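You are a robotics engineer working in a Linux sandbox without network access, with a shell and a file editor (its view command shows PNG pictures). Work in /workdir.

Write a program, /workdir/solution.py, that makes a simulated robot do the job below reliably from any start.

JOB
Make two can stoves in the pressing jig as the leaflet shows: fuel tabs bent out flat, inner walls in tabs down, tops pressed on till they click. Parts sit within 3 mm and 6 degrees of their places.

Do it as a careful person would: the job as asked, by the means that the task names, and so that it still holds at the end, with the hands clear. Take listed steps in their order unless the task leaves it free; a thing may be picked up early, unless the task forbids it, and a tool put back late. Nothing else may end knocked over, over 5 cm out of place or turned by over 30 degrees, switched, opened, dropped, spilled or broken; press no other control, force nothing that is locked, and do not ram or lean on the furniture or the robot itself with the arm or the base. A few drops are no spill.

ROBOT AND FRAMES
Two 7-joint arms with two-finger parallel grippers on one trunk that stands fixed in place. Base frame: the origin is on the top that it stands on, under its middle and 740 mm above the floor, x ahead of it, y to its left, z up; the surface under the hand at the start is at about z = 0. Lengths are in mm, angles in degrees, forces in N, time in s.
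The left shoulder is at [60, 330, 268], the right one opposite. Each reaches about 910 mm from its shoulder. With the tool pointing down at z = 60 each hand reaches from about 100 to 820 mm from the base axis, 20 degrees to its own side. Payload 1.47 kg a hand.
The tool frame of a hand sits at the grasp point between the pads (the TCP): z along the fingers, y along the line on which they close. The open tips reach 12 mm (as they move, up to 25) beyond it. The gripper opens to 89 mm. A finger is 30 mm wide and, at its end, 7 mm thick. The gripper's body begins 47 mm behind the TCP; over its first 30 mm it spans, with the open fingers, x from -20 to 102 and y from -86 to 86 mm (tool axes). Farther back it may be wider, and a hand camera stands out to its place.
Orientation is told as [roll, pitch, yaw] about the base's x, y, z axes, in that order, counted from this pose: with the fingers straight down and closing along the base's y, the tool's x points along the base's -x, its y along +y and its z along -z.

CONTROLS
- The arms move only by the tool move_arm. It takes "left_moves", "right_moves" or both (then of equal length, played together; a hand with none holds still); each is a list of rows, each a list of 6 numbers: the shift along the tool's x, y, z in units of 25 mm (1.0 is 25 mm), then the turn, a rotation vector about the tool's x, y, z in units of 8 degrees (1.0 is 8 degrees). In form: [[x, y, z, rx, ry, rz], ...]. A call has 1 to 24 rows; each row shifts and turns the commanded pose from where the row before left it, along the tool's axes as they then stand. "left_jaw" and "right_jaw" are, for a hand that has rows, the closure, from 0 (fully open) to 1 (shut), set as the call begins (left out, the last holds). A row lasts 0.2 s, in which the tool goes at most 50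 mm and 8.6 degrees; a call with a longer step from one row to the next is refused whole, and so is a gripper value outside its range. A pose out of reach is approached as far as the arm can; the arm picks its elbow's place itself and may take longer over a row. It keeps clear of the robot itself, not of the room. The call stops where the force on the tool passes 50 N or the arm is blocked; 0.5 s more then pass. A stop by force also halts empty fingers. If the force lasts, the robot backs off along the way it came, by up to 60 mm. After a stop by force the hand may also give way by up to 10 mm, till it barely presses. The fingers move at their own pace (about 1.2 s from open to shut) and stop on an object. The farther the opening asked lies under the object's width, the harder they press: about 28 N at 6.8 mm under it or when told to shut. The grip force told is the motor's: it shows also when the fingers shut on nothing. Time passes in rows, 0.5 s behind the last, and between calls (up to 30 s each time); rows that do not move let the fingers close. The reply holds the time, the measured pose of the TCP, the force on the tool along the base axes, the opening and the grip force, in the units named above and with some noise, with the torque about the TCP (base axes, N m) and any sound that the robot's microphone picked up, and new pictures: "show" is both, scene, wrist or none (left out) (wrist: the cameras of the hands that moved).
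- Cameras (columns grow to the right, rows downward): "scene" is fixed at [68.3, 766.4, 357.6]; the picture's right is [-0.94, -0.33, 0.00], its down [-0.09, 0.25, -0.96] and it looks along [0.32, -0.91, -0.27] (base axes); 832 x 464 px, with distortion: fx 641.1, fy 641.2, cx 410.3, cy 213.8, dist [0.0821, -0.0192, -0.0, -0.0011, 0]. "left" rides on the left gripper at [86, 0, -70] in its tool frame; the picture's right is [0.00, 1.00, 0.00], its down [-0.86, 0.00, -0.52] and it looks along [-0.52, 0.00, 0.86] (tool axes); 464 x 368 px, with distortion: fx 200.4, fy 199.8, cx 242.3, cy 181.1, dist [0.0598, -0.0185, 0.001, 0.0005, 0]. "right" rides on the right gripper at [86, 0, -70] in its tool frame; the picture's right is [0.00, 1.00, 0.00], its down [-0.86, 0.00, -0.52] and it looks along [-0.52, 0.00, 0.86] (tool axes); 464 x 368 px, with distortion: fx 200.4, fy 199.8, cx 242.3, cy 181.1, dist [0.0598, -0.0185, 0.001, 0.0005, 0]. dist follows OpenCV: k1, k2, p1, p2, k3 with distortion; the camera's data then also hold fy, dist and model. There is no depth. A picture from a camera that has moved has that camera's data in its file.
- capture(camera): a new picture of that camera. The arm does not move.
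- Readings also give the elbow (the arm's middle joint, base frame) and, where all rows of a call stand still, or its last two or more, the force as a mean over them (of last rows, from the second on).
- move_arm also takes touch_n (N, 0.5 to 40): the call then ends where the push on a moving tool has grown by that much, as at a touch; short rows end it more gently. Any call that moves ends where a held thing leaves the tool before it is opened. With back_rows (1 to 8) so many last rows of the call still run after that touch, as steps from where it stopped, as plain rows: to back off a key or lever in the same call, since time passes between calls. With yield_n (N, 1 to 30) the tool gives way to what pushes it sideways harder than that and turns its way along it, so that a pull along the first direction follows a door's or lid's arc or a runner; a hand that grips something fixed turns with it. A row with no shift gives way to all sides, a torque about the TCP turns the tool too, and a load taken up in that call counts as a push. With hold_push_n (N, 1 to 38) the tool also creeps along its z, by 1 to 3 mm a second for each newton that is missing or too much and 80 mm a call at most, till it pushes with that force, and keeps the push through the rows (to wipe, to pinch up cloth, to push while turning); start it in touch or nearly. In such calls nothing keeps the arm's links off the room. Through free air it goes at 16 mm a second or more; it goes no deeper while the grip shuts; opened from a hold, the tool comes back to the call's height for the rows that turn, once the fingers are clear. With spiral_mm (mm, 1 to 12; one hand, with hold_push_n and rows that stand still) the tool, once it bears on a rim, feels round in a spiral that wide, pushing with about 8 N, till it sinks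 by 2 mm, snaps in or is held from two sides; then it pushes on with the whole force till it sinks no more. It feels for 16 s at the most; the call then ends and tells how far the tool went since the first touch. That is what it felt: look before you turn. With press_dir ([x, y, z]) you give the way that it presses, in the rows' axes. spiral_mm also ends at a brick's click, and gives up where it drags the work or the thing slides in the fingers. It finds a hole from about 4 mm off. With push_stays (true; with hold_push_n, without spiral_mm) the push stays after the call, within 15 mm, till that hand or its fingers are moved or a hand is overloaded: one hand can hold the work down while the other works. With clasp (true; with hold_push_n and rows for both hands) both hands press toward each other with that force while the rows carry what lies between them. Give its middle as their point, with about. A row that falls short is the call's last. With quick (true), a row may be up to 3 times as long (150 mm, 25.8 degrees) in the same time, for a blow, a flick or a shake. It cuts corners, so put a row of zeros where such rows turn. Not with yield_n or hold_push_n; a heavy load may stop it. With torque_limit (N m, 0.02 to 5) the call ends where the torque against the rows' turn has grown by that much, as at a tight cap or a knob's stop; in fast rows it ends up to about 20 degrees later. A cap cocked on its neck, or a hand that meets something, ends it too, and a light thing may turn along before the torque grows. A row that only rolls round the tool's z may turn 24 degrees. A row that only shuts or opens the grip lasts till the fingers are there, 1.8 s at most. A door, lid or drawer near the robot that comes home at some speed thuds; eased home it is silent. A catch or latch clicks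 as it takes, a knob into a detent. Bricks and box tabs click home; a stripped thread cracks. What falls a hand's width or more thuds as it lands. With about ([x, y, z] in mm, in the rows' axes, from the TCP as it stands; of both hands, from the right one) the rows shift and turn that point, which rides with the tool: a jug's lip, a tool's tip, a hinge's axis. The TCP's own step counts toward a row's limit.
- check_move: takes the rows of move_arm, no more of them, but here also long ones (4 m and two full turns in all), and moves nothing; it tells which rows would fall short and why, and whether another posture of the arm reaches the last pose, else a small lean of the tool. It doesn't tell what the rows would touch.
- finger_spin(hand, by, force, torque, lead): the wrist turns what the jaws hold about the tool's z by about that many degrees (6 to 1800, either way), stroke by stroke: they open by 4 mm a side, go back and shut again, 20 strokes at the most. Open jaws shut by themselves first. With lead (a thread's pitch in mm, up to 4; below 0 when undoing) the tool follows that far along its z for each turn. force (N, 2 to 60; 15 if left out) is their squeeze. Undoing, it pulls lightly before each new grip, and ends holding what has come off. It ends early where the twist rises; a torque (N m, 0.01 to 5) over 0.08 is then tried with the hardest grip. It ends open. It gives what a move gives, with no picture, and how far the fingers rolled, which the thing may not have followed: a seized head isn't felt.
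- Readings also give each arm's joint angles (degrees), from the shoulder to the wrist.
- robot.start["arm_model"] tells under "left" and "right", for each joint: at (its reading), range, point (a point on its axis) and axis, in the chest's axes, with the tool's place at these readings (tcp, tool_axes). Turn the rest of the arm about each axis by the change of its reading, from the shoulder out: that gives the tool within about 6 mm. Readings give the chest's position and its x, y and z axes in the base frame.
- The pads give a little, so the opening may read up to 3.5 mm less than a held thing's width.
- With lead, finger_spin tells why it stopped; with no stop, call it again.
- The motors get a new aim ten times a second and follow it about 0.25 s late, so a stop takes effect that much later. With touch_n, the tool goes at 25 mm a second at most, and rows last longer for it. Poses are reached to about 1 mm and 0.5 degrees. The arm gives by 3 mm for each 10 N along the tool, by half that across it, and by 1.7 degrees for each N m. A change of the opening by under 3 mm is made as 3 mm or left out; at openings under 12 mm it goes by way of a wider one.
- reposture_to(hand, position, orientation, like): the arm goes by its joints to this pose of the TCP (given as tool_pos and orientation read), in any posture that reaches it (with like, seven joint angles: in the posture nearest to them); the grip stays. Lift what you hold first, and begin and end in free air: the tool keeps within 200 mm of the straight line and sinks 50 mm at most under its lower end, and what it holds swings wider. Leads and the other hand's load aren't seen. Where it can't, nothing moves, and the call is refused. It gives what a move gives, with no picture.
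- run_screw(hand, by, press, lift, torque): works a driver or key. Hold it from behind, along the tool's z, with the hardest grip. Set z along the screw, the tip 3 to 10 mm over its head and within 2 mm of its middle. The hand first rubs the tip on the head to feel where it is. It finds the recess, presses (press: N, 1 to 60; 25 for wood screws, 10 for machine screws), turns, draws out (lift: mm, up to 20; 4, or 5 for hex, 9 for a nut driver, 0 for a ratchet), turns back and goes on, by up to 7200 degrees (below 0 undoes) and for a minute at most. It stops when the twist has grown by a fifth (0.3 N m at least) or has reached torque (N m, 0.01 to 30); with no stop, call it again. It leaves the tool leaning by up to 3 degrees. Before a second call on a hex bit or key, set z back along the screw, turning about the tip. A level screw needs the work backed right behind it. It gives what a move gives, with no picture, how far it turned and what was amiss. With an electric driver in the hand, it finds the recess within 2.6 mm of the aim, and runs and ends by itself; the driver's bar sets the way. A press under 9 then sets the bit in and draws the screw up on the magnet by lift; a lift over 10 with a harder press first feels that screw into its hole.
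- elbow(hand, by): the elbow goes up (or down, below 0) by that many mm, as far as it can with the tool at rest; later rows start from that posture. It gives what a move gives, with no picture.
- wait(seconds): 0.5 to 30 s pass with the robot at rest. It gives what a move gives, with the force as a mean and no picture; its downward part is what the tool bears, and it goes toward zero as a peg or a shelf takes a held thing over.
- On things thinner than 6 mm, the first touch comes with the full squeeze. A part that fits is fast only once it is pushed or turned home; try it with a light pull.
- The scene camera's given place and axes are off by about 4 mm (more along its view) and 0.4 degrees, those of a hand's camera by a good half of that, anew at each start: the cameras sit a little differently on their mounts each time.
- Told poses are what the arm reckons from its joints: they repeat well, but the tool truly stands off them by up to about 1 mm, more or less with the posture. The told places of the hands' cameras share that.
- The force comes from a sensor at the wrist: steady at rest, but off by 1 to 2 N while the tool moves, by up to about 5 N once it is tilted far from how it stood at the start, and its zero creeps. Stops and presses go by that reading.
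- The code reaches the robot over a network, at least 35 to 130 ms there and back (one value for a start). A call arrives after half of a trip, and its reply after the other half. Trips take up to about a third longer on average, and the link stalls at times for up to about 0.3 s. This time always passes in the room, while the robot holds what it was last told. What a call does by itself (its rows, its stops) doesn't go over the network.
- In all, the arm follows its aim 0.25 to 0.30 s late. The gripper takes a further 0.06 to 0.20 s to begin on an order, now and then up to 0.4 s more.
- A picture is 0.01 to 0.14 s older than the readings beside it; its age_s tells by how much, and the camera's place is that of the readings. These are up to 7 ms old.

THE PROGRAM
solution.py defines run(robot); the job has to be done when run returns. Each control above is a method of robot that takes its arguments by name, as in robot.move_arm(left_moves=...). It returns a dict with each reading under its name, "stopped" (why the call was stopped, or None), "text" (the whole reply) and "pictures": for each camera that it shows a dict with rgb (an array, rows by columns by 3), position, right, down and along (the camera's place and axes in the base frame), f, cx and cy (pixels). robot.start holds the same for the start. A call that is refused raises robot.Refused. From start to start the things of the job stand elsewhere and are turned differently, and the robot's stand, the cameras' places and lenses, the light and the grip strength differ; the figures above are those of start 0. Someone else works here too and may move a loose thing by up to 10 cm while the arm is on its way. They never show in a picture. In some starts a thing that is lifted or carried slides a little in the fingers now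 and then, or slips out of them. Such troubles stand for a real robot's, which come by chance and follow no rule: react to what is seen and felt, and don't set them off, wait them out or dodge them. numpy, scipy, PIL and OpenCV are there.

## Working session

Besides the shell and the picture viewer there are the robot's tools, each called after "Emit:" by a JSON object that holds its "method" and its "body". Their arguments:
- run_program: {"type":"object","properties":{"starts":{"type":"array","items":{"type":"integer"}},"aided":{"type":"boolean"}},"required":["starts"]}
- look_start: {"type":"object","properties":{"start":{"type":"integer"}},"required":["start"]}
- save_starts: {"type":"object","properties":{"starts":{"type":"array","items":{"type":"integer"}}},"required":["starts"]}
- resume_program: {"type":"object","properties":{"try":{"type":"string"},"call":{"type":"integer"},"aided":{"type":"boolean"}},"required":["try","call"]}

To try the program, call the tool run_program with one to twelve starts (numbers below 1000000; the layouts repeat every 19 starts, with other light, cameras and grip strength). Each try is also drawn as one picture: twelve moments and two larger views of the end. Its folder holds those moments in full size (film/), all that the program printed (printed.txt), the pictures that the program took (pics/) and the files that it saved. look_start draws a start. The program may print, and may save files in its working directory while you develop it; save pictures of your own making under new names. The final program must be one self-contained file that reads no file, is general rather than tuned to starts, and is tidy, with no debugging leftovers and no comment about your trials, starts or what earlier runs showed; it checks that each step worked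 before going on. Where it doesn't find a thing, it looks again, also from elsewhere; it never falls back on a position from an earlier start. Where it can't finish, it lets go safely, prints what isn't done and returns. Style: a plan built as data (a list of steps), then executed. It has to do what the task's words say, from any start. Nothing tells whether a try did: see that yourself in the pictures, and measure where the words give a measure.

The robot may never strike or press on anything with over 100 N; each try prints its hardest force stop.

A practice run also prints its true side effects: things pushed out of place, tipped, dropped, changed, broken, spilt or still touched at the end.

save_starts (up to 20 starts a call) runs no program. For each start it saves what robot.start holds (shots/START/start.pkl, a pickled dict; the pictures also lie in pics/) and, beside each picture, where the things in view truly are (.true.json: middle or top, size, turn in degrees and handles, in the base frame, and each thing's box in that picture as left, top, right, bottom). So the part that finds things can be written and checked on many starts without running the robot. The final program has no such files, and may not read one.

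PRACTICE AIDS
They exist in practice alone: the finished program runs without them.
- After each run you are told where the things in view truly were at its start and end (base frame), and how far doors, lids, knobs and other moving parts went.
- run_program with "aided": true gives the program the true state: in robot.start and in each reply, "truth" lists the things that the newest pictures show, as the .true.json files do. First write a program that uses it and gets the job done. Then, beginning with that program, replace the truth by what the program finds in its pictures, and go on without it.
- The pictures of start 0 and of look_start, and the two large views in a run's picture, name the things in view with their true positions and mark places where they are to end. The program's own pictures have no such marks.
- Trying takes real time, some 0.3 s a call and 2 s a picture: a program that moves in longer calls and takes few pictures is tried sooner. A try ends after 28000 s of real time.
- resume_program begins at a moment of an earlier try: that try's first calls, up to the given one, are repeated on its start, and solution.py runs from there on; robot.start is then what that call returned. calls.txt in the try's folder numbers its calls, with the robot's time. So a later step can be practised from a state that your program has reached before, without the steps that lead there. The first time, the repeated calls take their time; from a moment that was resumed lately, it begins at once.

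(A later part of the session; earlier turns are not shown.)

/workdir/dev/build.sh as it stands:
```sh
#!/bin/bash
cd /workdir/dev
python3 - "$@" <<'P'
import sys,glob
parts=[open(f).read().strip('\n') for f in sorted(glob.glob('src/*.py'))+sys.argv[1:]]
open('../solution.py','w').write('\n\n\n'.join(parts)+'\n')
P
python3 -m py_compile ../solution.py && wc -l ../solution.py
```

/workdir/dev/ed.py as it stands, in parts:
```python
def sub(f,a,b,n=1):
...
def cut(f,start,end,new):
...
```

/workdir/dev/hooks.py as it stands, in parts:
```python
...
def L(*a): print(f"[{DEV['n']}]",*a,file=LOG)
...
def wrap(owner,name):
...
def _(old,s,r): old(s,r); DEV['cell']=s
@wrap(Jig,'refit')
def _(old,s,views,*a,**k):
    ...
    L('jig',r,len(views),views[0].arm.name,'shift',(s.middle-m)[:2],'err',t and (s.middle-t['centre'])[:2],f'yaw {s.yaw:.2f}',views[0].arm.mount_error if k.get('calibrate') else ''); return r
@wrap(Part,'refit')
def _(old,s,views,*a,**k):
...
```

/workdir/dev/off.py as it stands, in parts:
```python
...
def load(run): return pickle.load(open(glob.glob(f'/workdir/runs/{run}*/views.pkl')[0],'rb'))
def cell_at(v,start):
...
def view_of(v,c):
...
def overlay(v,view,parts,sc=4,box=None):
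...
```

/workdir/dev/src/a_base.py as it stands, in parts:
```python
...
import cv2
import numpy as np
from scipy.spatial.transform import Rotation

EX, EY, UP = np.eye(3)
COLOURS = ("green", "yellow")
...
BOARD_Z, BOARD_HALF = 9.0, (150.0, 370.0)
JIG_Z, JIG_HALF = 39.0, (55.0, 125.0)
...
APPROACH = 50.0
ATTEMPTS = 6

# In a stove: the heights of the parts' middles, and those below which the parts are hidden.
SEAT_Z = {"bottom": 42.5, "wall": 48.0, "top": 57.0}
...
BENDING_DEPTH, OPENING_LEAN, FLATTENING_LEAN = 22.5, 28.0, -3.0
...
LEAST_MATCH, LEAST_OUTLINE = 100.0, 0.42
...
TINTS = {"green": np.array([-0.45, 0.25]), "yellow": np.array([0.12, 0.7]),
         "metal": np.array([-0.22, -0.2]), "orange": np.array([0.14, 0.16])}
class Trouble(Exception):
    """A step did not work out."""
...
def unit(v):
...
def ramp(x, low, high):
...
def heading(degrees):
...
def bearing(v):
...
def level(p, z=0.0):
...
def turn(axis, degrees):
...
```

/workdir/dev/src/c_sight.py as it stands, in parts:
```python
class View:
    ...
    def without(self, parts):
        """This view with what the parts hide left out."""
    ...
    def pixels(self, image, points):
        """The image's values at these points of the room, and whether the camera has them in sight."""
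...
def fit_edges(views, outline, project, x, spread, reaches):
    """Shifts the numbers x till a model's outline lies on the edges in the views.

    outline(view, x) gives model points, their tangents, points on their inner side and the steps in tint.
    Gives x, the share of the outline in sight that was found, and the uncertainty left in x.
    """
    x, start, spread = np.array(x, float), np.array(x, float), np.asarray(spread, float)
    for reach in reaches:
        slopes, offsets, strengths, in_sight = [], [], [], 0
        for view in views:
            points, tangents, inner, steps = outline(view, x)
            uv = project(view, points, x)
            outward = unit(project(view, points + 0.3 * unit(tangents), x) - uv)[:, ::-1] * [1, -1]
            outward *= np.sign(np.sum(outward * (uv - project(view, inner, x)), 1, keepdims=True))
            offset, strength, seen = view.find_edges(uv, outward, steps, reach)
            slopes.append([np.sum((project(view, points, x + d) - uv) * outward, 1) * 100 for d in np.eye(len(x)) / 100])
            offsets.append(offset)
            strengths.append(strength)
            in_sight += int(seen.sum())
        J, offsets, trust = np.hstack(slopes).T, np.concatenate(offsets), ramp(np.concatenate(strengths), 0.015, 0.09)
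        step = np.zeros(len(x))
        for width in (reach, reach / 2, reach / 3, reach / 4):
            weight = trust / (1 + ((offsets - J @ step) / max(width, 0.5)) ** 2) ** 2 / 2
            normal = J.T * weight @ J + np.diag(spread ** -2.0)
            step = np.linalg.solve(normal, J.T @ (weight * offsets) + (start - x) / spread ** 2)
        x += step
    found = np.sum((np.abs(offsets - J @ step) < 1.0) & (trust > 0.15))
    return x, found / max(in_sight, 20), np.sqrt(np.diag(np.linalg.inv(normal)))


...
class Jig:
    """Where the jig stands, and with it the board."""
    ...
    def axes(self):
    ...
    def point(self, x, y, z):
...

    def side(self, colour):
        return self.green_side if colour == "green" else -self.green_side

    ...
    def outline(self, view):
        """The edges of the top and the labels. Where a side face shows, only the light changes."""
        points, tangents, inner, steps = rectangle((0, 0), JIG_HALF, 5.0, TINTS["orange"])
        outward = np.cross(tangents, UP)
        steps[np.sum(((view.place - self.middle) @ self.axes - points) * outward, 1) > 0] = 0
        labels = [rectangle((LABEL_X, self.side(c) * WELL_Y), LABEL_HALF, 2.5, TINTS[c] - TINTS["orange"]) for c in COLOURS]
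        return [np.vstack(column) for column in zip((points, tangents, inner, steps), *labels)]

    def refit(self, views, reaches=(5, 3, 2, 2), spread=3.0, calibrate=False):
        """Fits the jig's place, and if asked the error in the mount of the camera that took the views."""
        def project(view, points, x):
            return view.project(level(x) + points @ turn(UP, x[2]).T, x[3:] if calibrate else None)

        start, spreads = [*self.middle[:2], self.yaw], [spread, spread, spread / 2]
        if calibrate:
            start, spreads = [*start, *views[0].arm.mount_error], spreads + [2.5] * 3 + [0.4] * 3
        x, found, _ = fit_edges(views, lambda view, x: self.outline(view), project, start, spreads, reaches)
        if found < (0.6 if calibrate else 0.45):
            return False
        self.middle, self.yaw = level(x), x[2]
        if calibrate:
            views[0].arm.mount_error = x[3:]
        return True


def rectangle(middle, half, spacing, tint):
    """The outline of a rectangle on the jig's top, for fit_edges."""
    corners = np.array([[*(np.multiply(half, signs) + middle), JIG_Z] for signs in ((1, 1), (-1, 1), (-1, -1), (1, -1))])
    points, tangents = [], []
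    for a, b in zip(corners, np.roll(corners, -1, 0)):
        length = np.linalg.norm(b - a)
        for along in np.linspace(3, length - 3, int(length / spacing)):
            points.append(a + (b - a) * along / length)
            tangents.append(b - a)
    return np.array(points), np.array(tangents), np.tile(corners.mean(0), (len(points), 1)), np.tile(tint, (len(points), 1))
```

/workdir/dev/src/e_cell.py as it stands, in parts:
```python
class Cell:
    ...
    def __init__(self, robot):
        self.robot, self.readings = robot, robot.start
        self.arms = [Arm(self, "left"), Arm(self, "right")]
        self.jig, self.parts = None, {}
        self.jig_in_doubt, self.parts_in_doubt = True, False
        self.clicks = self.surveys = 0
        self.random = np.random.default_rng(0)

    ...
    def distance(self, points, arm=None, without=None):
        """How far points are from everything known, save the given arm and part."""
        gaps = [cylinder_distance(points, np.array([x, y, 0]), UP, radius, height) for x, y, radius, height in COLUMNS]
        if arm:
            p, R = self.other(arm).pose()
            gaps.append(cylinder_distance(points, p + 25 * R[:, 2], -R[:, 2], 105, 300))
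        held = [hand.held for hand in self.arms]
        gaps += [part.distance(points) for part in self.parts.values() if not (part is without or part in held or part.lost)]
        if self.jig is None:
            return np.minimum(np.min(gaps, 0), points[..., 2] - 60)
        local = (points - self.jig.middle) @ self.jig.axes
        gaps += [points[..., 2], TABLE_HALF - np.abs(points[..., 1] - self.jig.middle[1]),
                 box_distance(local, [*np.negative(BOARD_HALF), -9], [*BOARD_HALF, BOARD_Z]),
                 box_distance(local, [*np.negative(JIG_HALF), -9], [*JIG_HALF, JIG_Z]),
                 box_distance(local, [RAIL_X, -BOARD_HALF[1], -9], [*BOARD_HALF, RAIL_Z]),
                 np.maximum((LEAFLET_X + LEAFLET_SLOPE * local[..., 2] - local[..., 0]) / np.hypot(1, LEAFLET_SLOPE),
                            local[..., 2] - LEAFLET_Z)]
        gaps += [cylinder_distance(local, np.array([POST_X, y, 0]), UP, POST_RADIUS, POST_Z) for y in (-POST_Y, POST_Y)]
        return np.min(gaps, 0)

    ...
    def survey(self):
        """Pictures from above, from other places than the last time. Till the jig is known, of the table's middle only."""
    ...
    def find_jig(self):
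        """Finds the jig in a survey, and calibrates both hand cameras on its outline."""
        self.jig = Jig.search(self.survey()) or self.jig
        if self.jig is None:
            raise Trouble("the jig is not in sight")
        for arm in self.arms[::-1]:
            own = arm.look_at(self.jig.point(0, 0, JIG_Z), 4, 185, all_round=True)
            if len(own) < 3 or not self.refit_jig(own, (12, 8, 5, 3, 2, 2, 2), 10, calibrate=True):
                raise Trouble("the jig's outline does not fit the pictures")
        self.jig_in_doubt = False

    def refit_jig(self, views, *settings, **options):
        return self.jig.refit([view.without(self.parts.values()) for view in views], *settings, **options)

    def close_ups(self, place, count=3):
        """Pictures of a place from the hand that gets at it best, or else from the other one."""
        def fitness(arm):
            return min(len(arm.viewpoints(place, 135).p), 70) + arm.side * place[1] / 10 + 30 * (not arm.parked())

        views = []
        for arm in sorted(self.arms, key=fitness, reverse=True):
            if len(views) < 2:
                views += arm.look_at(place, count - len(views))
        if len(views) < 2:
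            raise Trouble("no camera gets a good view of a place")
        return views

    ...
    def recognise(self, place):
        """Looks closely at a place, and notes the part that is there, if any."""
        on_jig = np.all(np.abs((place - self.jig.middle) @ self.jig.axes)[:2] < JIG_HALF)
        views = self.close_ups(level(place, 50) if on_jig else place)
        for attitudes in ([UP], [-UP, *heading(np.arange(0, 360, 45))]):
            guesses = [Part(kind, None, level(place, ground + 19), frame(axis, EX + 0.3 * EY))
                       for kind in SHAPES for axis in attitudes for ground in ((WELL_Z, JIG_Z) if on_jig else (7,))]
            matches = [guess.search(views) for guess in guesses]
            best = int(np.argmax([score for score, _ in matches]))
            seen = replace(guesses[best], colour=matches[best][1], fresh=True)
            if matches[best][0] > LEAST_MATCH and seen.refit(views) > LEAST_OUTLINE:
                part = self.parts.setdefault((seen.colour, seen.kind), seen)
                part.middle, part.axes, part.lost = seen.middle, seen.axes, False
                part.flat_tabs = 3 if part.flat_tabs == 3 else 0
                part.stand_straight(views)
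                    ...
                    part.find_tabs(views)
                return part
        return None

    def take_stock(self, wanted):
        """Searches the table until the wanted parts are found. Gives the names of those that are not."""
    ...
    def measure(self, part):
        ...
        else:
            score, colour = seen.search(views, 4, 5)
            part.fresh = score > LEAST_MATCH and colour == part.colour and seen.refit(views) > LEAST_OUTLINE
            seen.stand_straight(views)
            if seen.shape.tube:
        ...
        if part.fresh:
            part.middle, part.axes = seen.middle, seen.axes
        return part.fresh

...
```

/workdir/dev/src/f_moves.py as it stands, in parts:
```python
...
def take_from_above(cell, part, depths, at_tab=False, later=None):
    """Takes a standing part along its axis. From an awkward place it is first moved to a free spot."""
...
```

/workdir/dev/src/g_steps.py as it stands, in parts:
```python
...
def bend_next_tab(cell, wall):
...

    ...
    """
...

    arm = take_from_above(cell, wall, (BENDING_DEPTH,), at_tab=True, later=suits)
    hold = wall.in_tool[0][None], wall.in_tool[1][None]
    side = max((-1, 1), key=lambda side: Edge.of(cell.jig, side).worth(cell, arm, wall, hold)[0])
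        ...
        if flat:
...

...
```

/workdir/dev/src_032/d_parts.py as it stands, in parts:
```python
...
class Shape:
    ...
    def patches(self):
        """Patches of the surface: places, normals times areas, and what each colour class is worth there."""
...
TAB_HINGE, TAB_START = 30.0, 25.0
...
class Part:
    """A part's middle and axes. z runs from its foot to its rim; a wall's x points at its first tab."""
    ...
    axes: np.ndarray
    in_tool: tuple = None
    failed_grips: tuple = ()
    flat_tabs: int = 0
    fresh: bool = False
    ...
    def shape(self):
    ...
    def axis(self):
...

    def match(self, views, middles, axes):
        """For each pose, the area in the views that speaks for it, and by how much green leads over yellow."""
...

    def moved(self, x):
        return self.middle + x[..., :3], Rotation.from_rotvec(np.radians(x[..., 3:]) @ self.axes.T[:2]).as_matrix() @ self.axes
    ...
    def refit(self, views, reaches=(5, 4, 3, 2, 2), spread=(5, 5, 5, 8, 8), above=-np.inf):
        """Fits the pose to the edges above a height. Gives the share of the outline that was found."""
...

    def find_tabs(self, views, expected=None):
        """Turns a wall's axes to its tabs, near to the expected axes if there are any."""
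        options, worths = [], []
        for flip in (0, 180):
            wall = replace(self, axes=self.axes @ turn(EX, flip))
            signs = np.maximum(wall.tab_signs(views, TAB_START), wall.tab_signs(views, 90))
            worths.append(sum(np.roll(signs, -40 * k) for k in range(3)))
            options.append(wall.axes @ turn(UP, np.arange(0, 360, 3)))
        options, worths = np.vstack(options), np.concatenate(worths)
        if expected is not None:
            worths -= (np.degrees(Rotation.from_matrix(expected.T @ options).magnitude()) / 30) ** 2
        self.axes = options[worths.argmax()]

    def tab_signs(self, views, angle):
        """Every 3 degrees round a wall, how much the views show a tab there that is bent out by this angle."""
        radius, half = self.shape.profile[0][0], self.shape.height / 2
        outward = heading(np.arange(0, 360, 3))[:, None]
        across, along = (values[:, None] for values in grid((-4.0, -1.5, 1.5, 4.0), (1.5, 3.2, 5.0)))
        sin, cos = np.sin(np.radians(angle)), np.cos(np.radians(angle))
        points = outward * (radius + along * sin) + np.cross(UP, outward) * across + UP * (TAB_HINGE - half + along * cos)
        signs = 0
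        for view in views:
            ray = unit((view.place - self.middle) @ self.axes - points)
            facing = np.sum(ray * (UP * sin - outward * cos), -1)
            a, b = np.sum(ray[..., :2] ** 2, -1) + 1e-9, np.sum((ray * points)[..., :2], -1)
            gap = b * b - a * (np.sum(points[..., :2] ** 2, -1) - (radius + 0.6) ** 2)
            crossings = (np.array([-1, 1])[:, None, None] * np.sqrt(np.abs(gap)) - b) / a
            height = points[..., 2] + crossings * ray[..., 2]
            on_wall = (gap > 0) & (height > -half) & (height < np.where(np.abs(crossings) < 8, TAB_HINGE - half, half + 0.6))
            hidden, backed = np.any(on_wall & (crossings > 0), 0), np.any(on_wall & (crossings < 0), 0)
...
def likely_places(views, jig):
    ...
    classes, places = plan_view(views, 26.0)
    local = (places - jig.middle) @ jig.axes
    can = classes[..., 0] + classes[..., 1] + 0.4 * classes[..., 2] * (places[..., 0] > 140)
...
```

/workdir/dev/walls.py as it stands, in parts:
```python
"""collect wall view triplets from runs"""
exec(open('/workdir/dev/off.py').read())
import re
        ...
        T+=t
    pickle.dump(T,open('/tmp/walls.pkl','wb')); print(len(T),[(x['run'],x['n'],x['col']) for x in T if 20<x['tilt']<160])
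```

View /tmp/a.png

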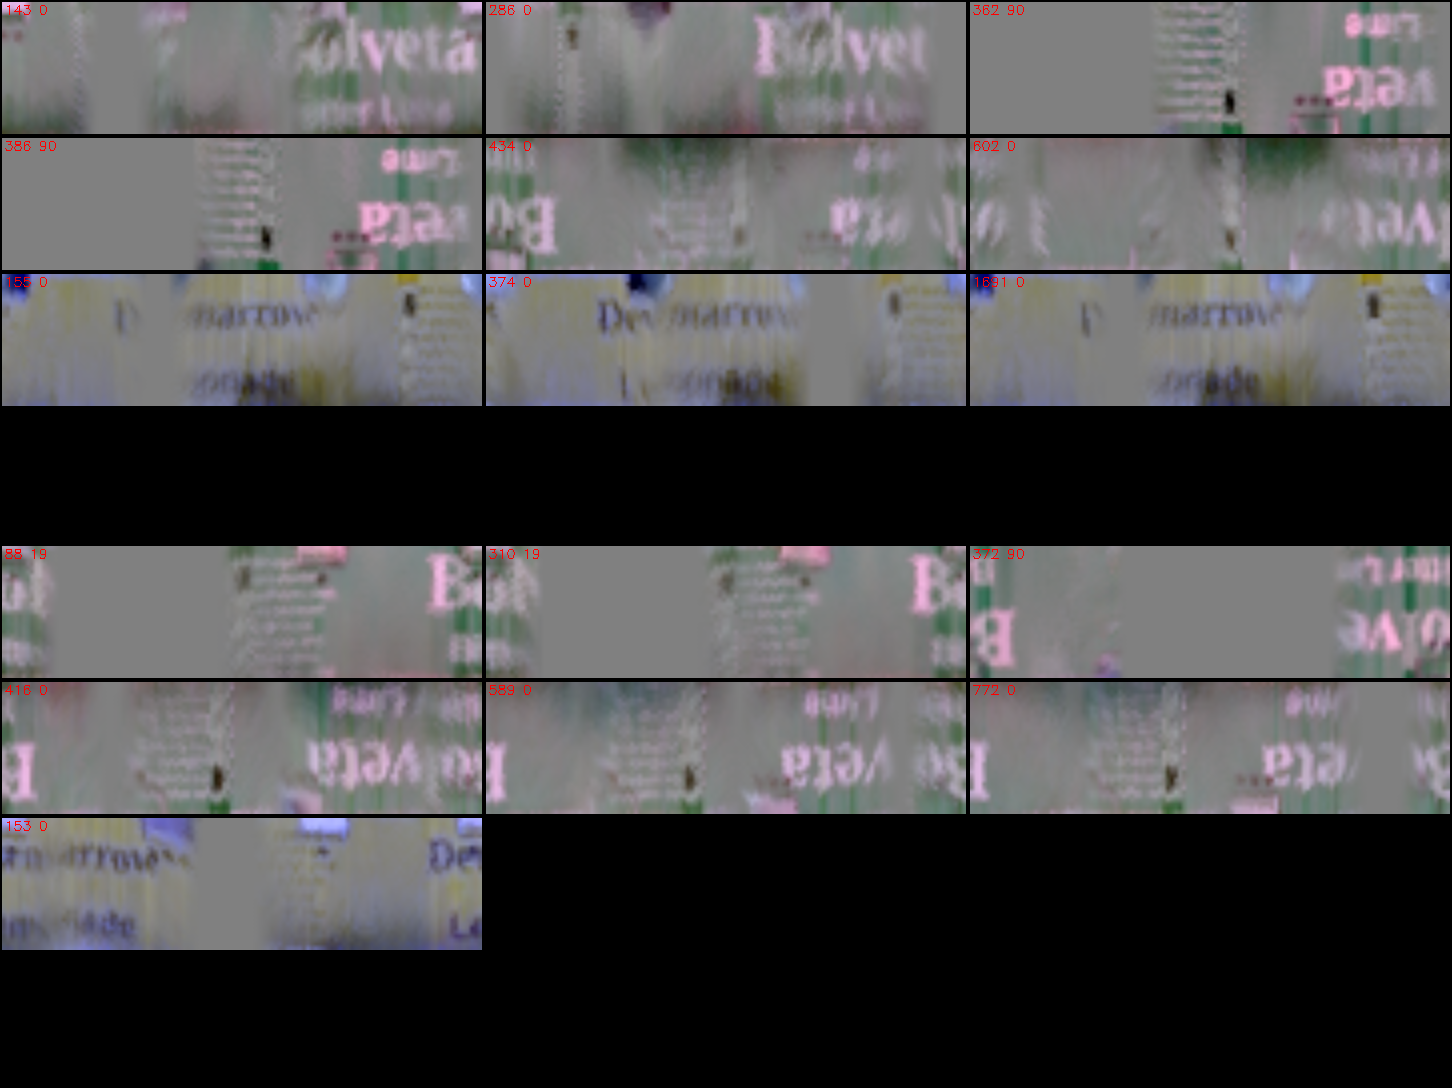

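```bash
cd /workdir/dev && python3 - <<'E'
import json,glob
for n in range(19):
    t={}
    for f in glob.glob(f'/workdir/shots/{n}/pics/000_*.true.json'):
        for x in json.load(open(f))['things']: t[x['name']]=x
    print(n,[(k,v['centre'],v.get('tilt')) for k,v in t.items() if v.get('tilt',0)>3 and 'tab' not in k and 'leaflet' not in k], [k for k in ('green inner wall','yellow inner wall','green can top','yellow can top','green can bottom','yellow can bottom') if k not in t])
E
cat > /tmp/a.py <<'E'
exec(open('/workdir/dev/off.py').read())
T=[x for x in pickle.load(open('/tmp/walls.pkl','rb')) if 20<x['tilt']<160]
rows=[]
for x in T:
    c=cell_at(x['nxt'],x['st']); p=Part(**x['part']); views=[view_of(v,c) for v in x['vs']]
    r=[]
    for flip in (0,180):
        wall=replace(p,axes=p.axes@turn(EX,flip))
        s=np.maximum(wall.tab_signs(views,25),wall.tab_signs(views,90)); r.append(sum(np.roll(s,-40*k) for k in range(3)).max())
    print(x['run'],x['n'],x['col'],x['tilt'],np.round(r,2).tolist())
    if x['n'] in (109,92,91,496):
        rows.append(np.hstack([overlay(v,view,[(p,(255,0,0))],sc=3,box=150) for v,view in zip(x['vs'],views)]))
cv2.imwrite('/tmp/a.png',np.vstack(rows)[...,::-1])
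E
python3 /tmp/a.py
```

```text
0 [('yellow inner wall', [170.0, -256.0, 23.0], 17)] []
1 [] []
2 [] []
3 [('yellow inner wall', [172.0, -252.0, 24.0], 18)] []
4 [] []
5 [('yellow inner wall', [125.0, -198.0, 24.0], 21)] []
6 [('green inner wall', [124.0, 45.0, 24.0], 19)] []
7 [] []
8 [('yellow inner wall', [176.0, -152.0, 25.0], 22)] []
9 [] []
10 [('green inner wall', [125.0, 84.0, 24.0], 21), ('green can top', [261.0, 289.0, 22.0], 11)] []
11 [('green can top', [338.0, 329.0, 24.0], 14)] []
12 [] []
13 [('green can top', [362.0, 285.0, 23.0], 12)] []
14 [('green inner wall', [165.0, 152.0, 23.0], 14)] []
15 [('green can top', [353.0, 334.0, 23.0], 12)] []
16 [] []
17 [] []
18 [] []
032_start10 109 green 21 [2.17, 0.29]
032_start10 334 green 21 [2.79, 0.49]
033_start10 104 green 21 [2.56, 0.42]
033_start10 335 green 21 [2.42, 0.28]
033_start4 362 green 90 [0.59, 0.48]
033_start4 386 green 90 [0.59, 1.14]
033_start5 92 yellow 21 [1.23, 0.22]
033_start5 496 green 90 [0.52, 0.52]
033_start6 372 green 90 [0.65, 0.36]
033_start8 91 yellow 22 [2.34, 0.42]
033_start8 210 yellow 22 [2.29, 0.43]
033_start8 757 yellow 21 [1.77, 0.38]
033_start8 995 yellow 35 [0.55, 0.54]
033_start8 1007 yellow 35 [0.24, 0.86]
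033_start8 1019 yellow 35 [0.71, 1.13]
033_start8 1031 yellow 35 [0.21, 0.73]
```

View /tmp/a.png

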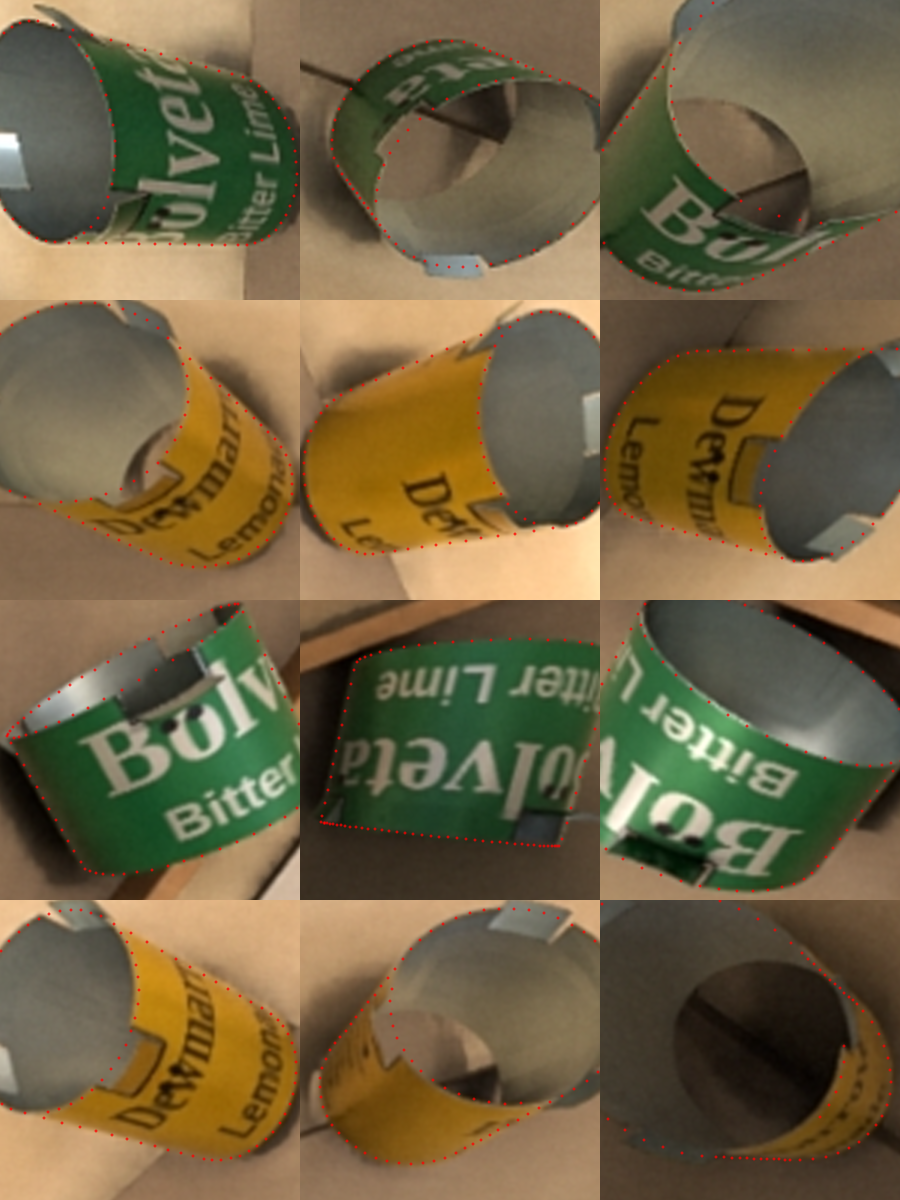

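```bash
cd /workdir/dev && cat > /tmp/a.py <<'E'
exec(open('/workdir/dev/off.py').read())
from scipy.ndimage import gaussian_filter as gf
T=pickle.load(open('/tmp/walls.pkl','rb'))
def unroll(p,views,s1,s2):
    normals=heading(np.arange(0,360,3))[:,None]@p.axes.T
    places=p.middle+20.5*normals+np.arange(-15,16.)[:,None]*p.axis
    tot=0
    for view in views:
        red,seen=view.pixels(view.rgb[...,0],places)
        w=seen*ramp(np.sum(normals*unit(view.place-places),-1),0.15,0.6)
        g=np.log(red); g=gf(g,s1,mode=('wrap','nearest'))-gf(g,s2,mode=('wrap','nearest'))
        g-=g.mean(1,keepdims=True)
        tot=tot+w*np.tanh(g/0.15)
    return tot
def corr(a,b):
    return np.array([np.sum(np.roll(a,-k,0)*b) for k in range(120)])/np.sqrt(np.sum(a*a)*np.sum(b*b)+1e-9)
rng=np.random.default_rng(0)
for x in T:
    c=cell_at(x['nxt'],x['st']); x['views']=[view_of(v,c) for v in x['vs']]; x['p']=Part(**x['part'])
    for v in x['views']: v.tint=None; v.rgb=v.rgb[...,:1].copy()
    x['vs']=None
for s1,s2 in ((0.7,2.5),(1,4),(1.3,6)):
  R=[];Ly=[]
  for run in sorted({x['run'] for x in T}):
    for col in COLOURS:
        S=[x for x in T if x['run']==run and x['col']==col]
        if not S: continue
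        ref=unroll(S[0]['p'],S[0]['views'],s1,s2); first=True
        for k,x in enumerate(S[1:]):
            p=x['p']; lying=60<x['tilt']<120
            if x['tilt']==35: continue
            true_up=x['tilt']<60
            if not lying and (p.axis[2]>0)!=true_up: p=replace(p,axes=p.axes@turn(EX,180.))
            if lying and run!='033_start5': p=replace(p,axes=p.axes@turn(EX,180.))
            u=[unroll(replace(p,axes=p.axes@turn(EX,f)),x['views'],s1,s2) for f in (0.,180.)]
            if lying: Ly.append((run,x['n'],*[round(corr(a,ref).max(),2) for a in u]))
            elif not true_up:
                m=np.roll(np.arange(120)<62,rng.integers(120))[:,None]
                R.append((corr(u[0]*m,ref).max(),corr(u[1]*np.roll(m[::-1],1,0),ref).max(),col=='green'))
            if k==0 and not lying: ref=ref+u[0]
  R=np.array(R); d=R[:,0]-R[:,1]
  print(s1,s2,len(R),'wrong',(d<0).sum(),'green wrong',((d<0)&(R[:,2]>0)).sum(),np.percentile(d,[1,5,25,50]).round(2).tolist(),'false max',np.percentile(R[:,1],[50,95,100]).round(2).tolist(),Ly)
E
python3 /tmp/a.py
```

```text
0.7 2.5 213 wrong 22 green wrong 5 [-0.12, -0.05, 0.06, 0.2] false max [0.11, 0.17, 0.24] [('033_start4', 362, np.float64(0.44), np.float64(0.06)), ('033_start4', 386, np.float64(0.42), np.float64(0.08)), ('033_start5', 496, np.float64(0.42), np.float64(0.04)), ('033_start6', 372, np.float64(0.63), np.float64(0.09))]
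1 4 213 wrong 26 green wrong 9 [-0.17, -0.06, 0.06, 0.21] false max [0.12, 0.23, 0.32] [('033_start4', 362, np.float64(0.48), np.float64(0.08)), ('033_start4', 386, np.float64(0.45), np.float64(0.07)), ('033_start5', 496, np.float64(0.46), np.float64(0.05)), ('033_start6', 372, np.float64(0.66), np.float64(0.07))]
1.3 6 213 wrong 39 green wrong 6 [-0.25, -0.19, 0.05, 0.2] false max [0.15, 0.31, 0.37] [('033_start4', 362, np.float64(0.49), np.float64(0.11)), ('033_start4', 386, np.float64(0.45), np.float64(0.1)), ('033_start5', 496, np.float64(0.47), np.float64(0.09)), ('033_start6', 372, np.float64(0.68), np.float64(0.05))]
```

```bash
cd /workdir/dev && cp -r src src_033 && python3 - <<'E'
from ed import *
sub('src/a_base.py','import numpy as np\nfrom scipy','import numpy as np\nfrom scipy.ndimage import gaussian_filter\nfrom scipy')
f='src/d_parts.py'
sub(f,'''    in_tool: tuple = None
''','''    in_tool: tuple = None
    lettering: np.ndarray = 0.0
''')
cut(f,'    def match(self','    def moved(self','''    def facing(self, view, middles, axes):
        """For each pose, the places of the surface's patches, and the area that each turns to the camera."""
        places, normals, _ = self.shape.patches
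        places, normals = middles[..., None, :] + places @ np.swapaxes(axes, -1, -2), normals @ np.swapaxes(axes, -1, -2)
        return places, np.maximum(np.sum(normals * unit(view.place - places), -1), 0)

    def match(self, views, middles, axes):
        """For each pose, the area in the views that speaks for it."""
        worths, score = self.shape.patches[2], 0
        for view in views:
            places, area = self.facing(view, middles, axes)
            classes, seen = view.pixels(view.classes, places)
            score += np.sum(seen * area * (np.sum(classes * worths[:, :4], -1) + worths[:, 4]), -1)
        return score / len(views)

    def paint(self, views):
        """The colour of the paint. It is glossy, and over the jig it takes on the jig's tint."""
        tint, total = 0, 1e-9
        for view in views:
            places, area = self.facing(view, self.middle, self.axes)
            classes, seen = view.pixels(view.classes, places)
            area *= seen * classes[:, :2].sum(1) * (self.shape.patches[2][:, 0] > 0)
            tint, total = tint + area @ (view.pixels(view.tint, places)[0] - view.arm.wood_tint), total + area.sum()
        a, b = tint / total - TINTS["orange"] * (self.middle[2] > JIG_Z - 1)
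        return COLOURS[int(a + 0.2 * b > 0.02)]

    def search(self, views, shift=10.0, tilt=12.0):
        """Moves the pose to where the colours in the views match best. Gives the match."""
        random = np.random.default_rng(0)
        mean, spread = np.zeros(5), np.array([shift, shift, shift / 2.5, tilt, tilt])
        for count in (240, 120, 80, 60, 60, 60, 40):
            tries = mean + spread * random.standard_normal((count, 5))
            best = tries[np.argsort(-self.match(views, *self.moved(tries)))[:count // 8]]
            mean, spread = best.mean(0), 0.65 * best.std(0) + 0.35 * spread
        self.middle, self.axes = self.moved(mean)
        return self.match(views, self.middle, self.axes)

''')
cut(f,'    def find_tabs(self','    def tab_signs(self','''    def find_tabs(self, views, expected=None):
        """Turns a wall's axes to its tabs, going by them, by the lettering seen so far and by any expected axes."""
        options, worths = [], []
        for flip in (0, 180):
            wall = replace(self, axes=self.axes @ turn(EX, flip))
            signs, seen = np.maximum(wall.tab_signs(views, TAB_START), wall.tab_signs(views, 90)), wall.unrolled(views)
            likeness = np.array([np.sum(np.roll(seen, -i, 0) * self.lettering) for i in range(len(seen))])
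            likeness /= np.linalg.norm(seen) * np.linalg.norm(self.lettering) + 1e-9
            worths.append(sum(np.roll(signs, -40 * k) for k in range(3)) + 5 * likeness)
            options.append(wall.axes @ turn(UP, np.arange(0, 360, 3)))
        options, worths = np.vstack(options), np.concatenate(worths)
        if expected is not None:
            worths -= (np.degrees(Rotation.from_matrix(expected.T @ options).magnitude()) / 30) ** 2
        self.axes = options[worths.argmax()]
        self.lettering = self.lettering + self.unrolled(views)

    def unrolled(self, views):
        """The fine detail on a wall's outside, every 3 degrees round it and every mm along it."""
        outward = heading(np.arange(0, 360, 3))[:, None] @ self.axes.T
        places = self.middle + self.shape.profile[0][0] * outward + np.arange(-15, 16)[:, None] * self.axis
        total = 0
        for view in views:
            red, seen = view.pixels(np.log(view.rgb[..., 0]), places)
            detail = np.subtract(*(gaussian_filter(red, width, mode=("wrap", "nearest")) for width in (0.7, 2.5)))
            weight = seen * ramp(np.sum(outward * unit(view.place - places), -1), 0.15, 0.6)
            total = total + weight * np.tanh((detail - detail.mean(1, keepdims=True)) / 0.15)
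        return total

''')
f='src/e_cell.py'
cut(f,'            matches = [guess.search','                part = self.parts.setdefault','''            matches = [guess.search(views) for guess in guesses]
            seen = guesses[int(np.argmax(matches))]
            seen.colour, seen.fresh = seen.paint(views), True
            if max(matches) > LEAST_MATCH and seen.refit(views) > LEAST_OUTLINE:
''')
cut(f,'            score, colour = seen.search','            seen.stand_straight','''            alike = seen.search(views, 4, 5) > LEAST_MATCH and seen.paint(views) == part.colour
            part.fresh = alike and seen.refit(views) > LEAST_OUTLINE
''')
sub(f,'''            part.middle, part.axes = seen.middle, seen.axes
        return part.fresh''','''            part.middle, part.axes, part.lettering = seen.middle, seen.axes, seen.lettering
        return part.fresh''')
sub(f,'''        return part


    def look_again''','''        return part

    def look_again''')
E
cat > /tmp/a.py <<'E'
exec(open('/workdir/dev/off.py').read())
T=pickle.load(open('/tmp/walls.pkl','rb'))
R=[]
for run in sorted({x['run'] for x in T}):
    for col in COLOURS:
        S=[x for x in T if x['run']==run and x['col']==col]; let=0.0
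        for k,x in enumerate(S):
            c=cell_at(x['nxt'],x['st']); views=[view_of(v,c) for v in x['vs']]; p=Part(**x['part']); lying=60<x['tilt']<120
            if not lying and (p.axis[2]>0)!=(x['tilt']<60): p=replace(p,axes=p.axes@turn(EX,180.))
            if lying and run!='033_start5': p=replace(p,axes=p.axes@turn(EX,180.))
            t=x['vs'][-1]['truth'][col+' inner wall']
            az=lambda q:(bearing(q.axes[:,0])-t['yaw']+98.6*np.sign(q.axis[2])+60)%120-60
            a=replace(p,lettering=let); a.find_tabs(views); b=replace(p); b.find_tabs(views)
            ok=a.axis@p.axis>0
            if ok: let=a.lettering
            if not ok or lying or p.paint(views)!=col: print(run,x['n'],col,x['tilt'],ok,b.axis@p.axis>0,p.paint(views))
            if x['tilt'] in(0,180) and ok: R.append((x['tilt'],b.axis@p.axis>0,az(p),az(a),az(b),int(run[-2:].strip('t')) in(4,6)))
R=np.array(R); R=R[R[:,5]==0]
for t in (0,180):
    s=R[R[:,0]==t]; print(t,len(s),'old flips wrong',(s[:,1]==0).sum(),'az run',np.percentile(abs(s[:,2]),[50,90,100]),'new',np.percentile(abs(s[:,3]),[50,90,100]),'old unbiased',np.percentile(abs(s[s[:,1]>0,4]),[50,90,100]))
E
python3 /tmp/a.py
```

```text
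033_start4 362 green 90 True False green
033_start4 386 green 90 True True green
033_start5 496 green 90 True True green
033_start6 372 green 90 True False green
0 78 old flips wrong 0 az run [1.3 1.7 4.3] new [1.3 2.7 4.3] old unbiased [1.3 1.7 4.3]
180 210 old flips wrong 1 az run [1.7 3.1 5.6] new [1.4 3.  4.7] old unbiased [1.7 3.4 4.6]
```

```bash
cd /workdir/dev && python3 - <<'E'
from ed import *
f='src/c_sight.py'
sub(f,'''    def side(self, colour):''','''    def local(self, points):
        return (points - self.middle) @ self.axes

    def side(self, colour):''')
sub(f,'''steps[np.sum(((view.place - self.middle) @ self.axes - points) * outward, 1) > 0] = 0''','''steps[np.sum((self.local(view.place) - points) * outward, 1) > 0] = 0''')
cut(f,'    def refit(self, views, reaches=(5, 3, 2, 2), spread=3.0','def rectangle','''    def fitted(self, views, reaches=(5, 3, 2, 2), spread=3.0, calibrate=False):
        """The jig as it fits the views, or None. If asked, the error in their camera's mount is fitted too."""
        def project(view, points, x):
            return view.project(level(x) + points @ turn(UP, x[2]).T, x[3:] if calibrate else None)

        start, spreads = [*self.middle[:2], self.yaw], [spread, spread, spread / 2]
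        if calibrate:
            start, spreads = [*start, *views[0].arm.mount_error], spreads + [2.5] * 3 + [0.4] * 3
        x, found = fit_edges(views, lambda view, x: self.outline(view), project, start, spreads, reaches)
        if found < (0.6 if calibrate else 0.45):
            return None
        if calibrate:
            views[0].arm.mount_error = x[3:]
        return replace(self, middle=level(x), yaw=x[2])


''')
sub(f,'''    Gives x, the share of the outline in sight that was found, and the uncertainty left in x.''','''    Gives x, and the share of the outline in sight that was found.''')
sub(f,'''    return x, found / max(in_sight, 20), np.sqrt(np.diag(np.linalg.inv(normal)))''','''    return x, found / max(in_sight, 20)''')
f='src/d_parts.py'
sub(f,'x, found, _ = fit_edges','x, found = fit_edges')
sub(f,'local = (places - jig.middle) @ jig.axes','local = jig.local(places)')
f='src/e_cell.py'
sub(f,'local = (points - self.jig.middle) @ self.jig.axes','local = self.jig.local(points)')
sub(f,'np.abs((place - self.jig.middle) @ self.jig.axes)[:2]','np.abs(self.jig.local(place)[:2])')
sub(f,'''        self.jig, self.parts = None, {}
''','''        self.jig, self.parts, self.creep = None, {}, np.zeros(3)
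''')
sub(f,'''        self.jig = Jig.search(self.survey()) or self.jig
''','''        self.note_jig(Jig.search(self.survey()))
''')
sub(f,'''not self.refit_jig(own, (12, 8, 5, 3, 2, 2, 2), 10, calibrate=True):''','''not self.refit_jig(own, (12, 8, 5, 3, 2, 2, 2), 10, calibrate=True):''')
cut(f,'    def refit_jig(self','    def close_ups','''    def refit_jig(self, views, *settings, **options):
        return self.note_jig(self.jig.fitted([view.without(self.parts.values()) for view in views], *settings, **options))

    def note_jig(self, jig):
        """Notes the jig's new place, if it was made out. What stands on the board goes along."""
        if jig and self.jig:
            for part in self.parts.values():
                local = self.jig.local(part.middle)
                if np.all(np.abs(local[:2]) < BOARD_HALF):
                    part.middle = jig.point(*local)
            self.creep += (jig.middle - self.jig.middle) * (not self.jig_in_doubt)
        self.jig = jig or self.jig
        return jig is not None

''')
f='src/g_steps.py'
sub(f,'''    arm = take_from_above(cell, wall, (BENDING_DEPTH,), at_tab=True, later=suits)
''','''    if np.linalg.norm(cell.creep) > MOST_CREEP:
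        raise Trouble("more bending would push the board out of its place")
    arm = take_from_above(cell, wall, (BENDING_DEPTH,), at_tab=True, later=suits)
''')
sub('src/a_base.py','''ATTEMPTS = 6
''','''ATTEMPTS = 6
MOST_CREEP = 36.0
''')
f='hooks.py'
cut(f,"@wrap(Jig,'refit')","@wrap(Part,'refit')","""@wrap(Jig,'fitted')
def _(old,s,views,*a,**k):
    r=old(s,views,*a,**k); t=DEV['truth'].get('pressing jig'); j=r or s
    L('jig',bool(r),len(views),views[0].arm.name,'shift',(j.middle-s.middle)[:2],'err',t and (j.middle-t['centre'])[:2],f'yaw {j.yaw:.2f}',views[0].arm.mount_error if k.get('calibrate') else DEV['cell'].creep); return r
""")
E
grep -v -E "nudge|REFUSED" ../runs/033_start8/log.txt | awk -F'[][]' '$2>=505 && $2<=560' | cut -c1-200; grep -v -E "nudge|REFUSED" ../runs/033_start10/log.txt | awk -F'[][]' '$2>=735 && $2<=800' | cut -c1-220
```

```text
[514]   refit 3 found 0.67 green wall at [ 395.1 -165.4   26.6] tilt 179.6 | err [ 1.1  0.6 -0.4] true tilt 180 az err 1 tabs [25.0, 88.1, 25.0]
[514] measure True green wall at [ 395.  -165.5   26.6] tilt 180.0 | err [ 1.   0.5 -0.4] true tilt 180 az err 1 tabs [25.0, 88.1, 25.0]
[514] ===== bend tab 2 of the green wall flat 750.9
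[518]   refit 1 found 0.85 green wall at [ 394.6 -165.2   26.7] tilt 179.9 | err [ 0.6  0.8 -0.3] true tilt 180 az err 1 tabs [25.0, 88.1, 25.0]
[521] hold right green wall 42.3 rpy [  0.    0.  -75.2] [ 0.1 -0.  19. ] [ 28.8   3.   -2.6 148.8   0.3  28.3 -78.9]
[526] pic with green wall at [415.8  45.1  90. ] tilt 152.1 | err [-4.2 -5.9 -8. ] true tilt 152 az err 2 tabs [25.0, 88.1, 25.0]
[526]   refit 1 found 0.11 green wall at [413.4  45.1  90. ] tilt 149.3 | err [-6.6 -5.9 -8. ] true tilt 152 az err 1 tabs [25.0, 88.1, 25.0]
[526]   refit 1 found 0.15 green wall at [414.   46.8  92.1] tilt 152.1 | err [-6.  -4.2 -5.9] true tilt 152 az err 2 tabs [25.0, 88.1, 25.0]
[526]   refit 1 found 0.33 green wall at [419.7  51.6  93.2] tilt 152.1 | err [-0.3  0.6 -4.8] true tilt 152 az err 2 tabs [25.0, 88.1, 25.0]
[526] HOLD UNSEEN
[526] TROUBLE the green wall does not sit in the fingers as it should
[531] pic with green wall at [ 394.9 -165.2   52.1] tilt 179.8 | err [-1.1 -6.2 -8.9] true tilt 176 az err 1 tabs [24.9, 88.1, 25.0]
[531]   refit 1 found 0.17 green wall at [ 392.1 -163.6   52.4] tilt 179.5 | err [-3.9 -4.6 -8.6] true tilt 176 az err 1 tabs [24.9, 88.1, 25.0]
[531]   refit 1 found 0.11 green wall at [ 392.3 -163.9   52.1] tilt 179.8 | err [-3.7 -4.9 -8.9] true tilt 176 az err 1 tabs [24.9, 88.1, 25.0]
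[531]   refit 1 found 0.64 green wall at [ 396.6 -159.6   61.3] tilt 179.8 | err [ 0.6 -0.6  0.3] true tilt 176 az err 1 tabs [24.9, 88.1, 25.0]
[531] SLID [-7.2  0.  -7.8] 0.0deg green wall at [ 396.8 -158.2   59.9] tilt 179.8 | err [ 0.8  0.8 -1.1] true tilt 176 az err 1 tabs [24.9, 88.1, 25.0]
[532] held over [ 394.8 -164.9   33.6] last seen [394.0, -166.0, 35.0]
[539] ===== bend tab 2 of the green wall flat 788.5
[552]   refit 3 found 0.60 green wall at [ 395.9 -164.9   26.3] tilt 178.8 | err [ 0.9  0.1 -0.7] true tilt 180 az err 0 tabs [24.9, 88.1, 25.0]
[552] measure True green wall at [ 395.5 -165.    26.6] tilt 180.0 | err [ 0.5 -0.  -0.4] true tilt 180 az err -3 tabs [24.9, 88.1, 25.0]
[556]   refit 1 found 0.82 green wall at [ 396.  -164.2   26.7] tilt 179.9 | err [ 1.   0.8 -0.3] true tilt 180 az err -3 tabs [24.9, 88.1, 25.0]
[746]   refit 3 found 0.61 yellow wall at [ 215.1 -296.4   26.4] tilt 0.9 | err [  1.1  -1.4 -50.6] true tilt 0 az err 25 tabs [25.0, 25.0, 25.0]
[746] recognise [ 228. -292.   26.] yellow wall at [ 215.  -296.3   26.5] tilt 0.0 | err [  1.   -1.3 -50.5] true tilt 0 az err 4 tabs [25.0, 25.0, 25.0]
[750]   refit 1 found 0.35 yellow wall at [ 215.8 -300.2   26.5] tilt 0.0 | err [  1.8  -5.2 -50.5] true tilt 0 az err 4 tabs [25.0, 25.0, 25.0]
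[753] TROUBLE the fingers met something on their way to the yellow wall
[754] ===== turn the yellow wall tabs down 1079.2
[766]   refit 3 found 0.58 yellow wall at [ 215.  -296.3   26.3] tilt 0.4 | err [  1.   -1.3 -50.7] true tilt 0 az err 4 tabs [25.0, 25.0, 25.0]
[766] measure True yellow wall at [ 215.1 -296.3   26.3] tilt 0.0 | err [  1.1  -1.3 -50.7] true tilt 0 az err 4 tabs [25.0, 25.0, 25.0]
[770]   refit 1 found 0.70 yellow wall at [ 214.8 -296.3   26.3] tilt 0.0 | err [  0.8  -1.3 -50.7] true tilt 0 az err 4 tabs [25.0, 25.0, 25.0]
[775] hold right yellow wall 42.4 rpy [   0.   -40.  -174.3] [-6.1  0.  27.6] [  9.2   2.7  -0.3 152.2   2.5  65.2   1.4]
[786] hold left yellow wall 42.4 rpy [-115.     0.1   -0. ] [ 0.4 -0.  20.2] [ -3.3  19.9   6.4 145.7  98.7 111.3 105.5]
[793] pic with yellow wall at [340.1 204.8  52.2] tilt 179.9 | err [ 0.1 -0.2  1.2] true tilt 180 az err -2 tabs [25.0, 25.0, 25.0]
[793]   refit 1 found 0.89 yellow wall at [340.6 204.4  50.8] tilt 179.9 | err [ 0.6 -0.6 -0.2] true tilt 180 az err -2 tabs [25.0, 25.0, 25.0]
[793]   refit 1 found 0.89 yellow wall at [340.5 204.4  50.7] tilt 179.9 | err [ 0.5 -0.6 -0.3] true tilt 180 az err -2 tabs [25.0, 25.0, 25.0]
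[793]   refit 1 found 0.89 yellow wall at [340.5 204.4  50.8] tilt 179.9 | err [ 0.5 -0.6 -0.2] true tilt 180 az err -2 tabs [25.0, 25.0, 25.0]
[796] held over [339.9 203.8  33.2] last seen [339.0, 204.0, 33.0]
```

```bash
cd /workdir/dev && python3 mkinject.py "{1:[('green bottom in',1,3),('put the green wall',1,2)],4:[('turn the green',1,2),('turn the yellow',1,3)],6:[('turn the green',2,2),('green top on',1,1)],8:[('tab 1 of the yellow',1,2),('yellow top on',1,2)],2:[('yellow bottom in',1,3),('tab 2 of the green',1,2)],7:[('turn the yellow',1,2),('put the yellow wall',1,3)],9:[('turn the yellow',2,2),('green top on',1,3)],11:[('tab 3 of the green',1,1),('tab 3 of the yellow',1,3)]}" && ./build.sh hooks.py inject.py && python3 -m pyflakes ../solution.py 2>&1 | head; rm -f /tmp/walls.pkl
df -h /workdir | tail -1
```

```text
1810 ../solution.py
python3.13: No module named pyflakes
/dev/vda        252G  4.8G   77G   6% /
```

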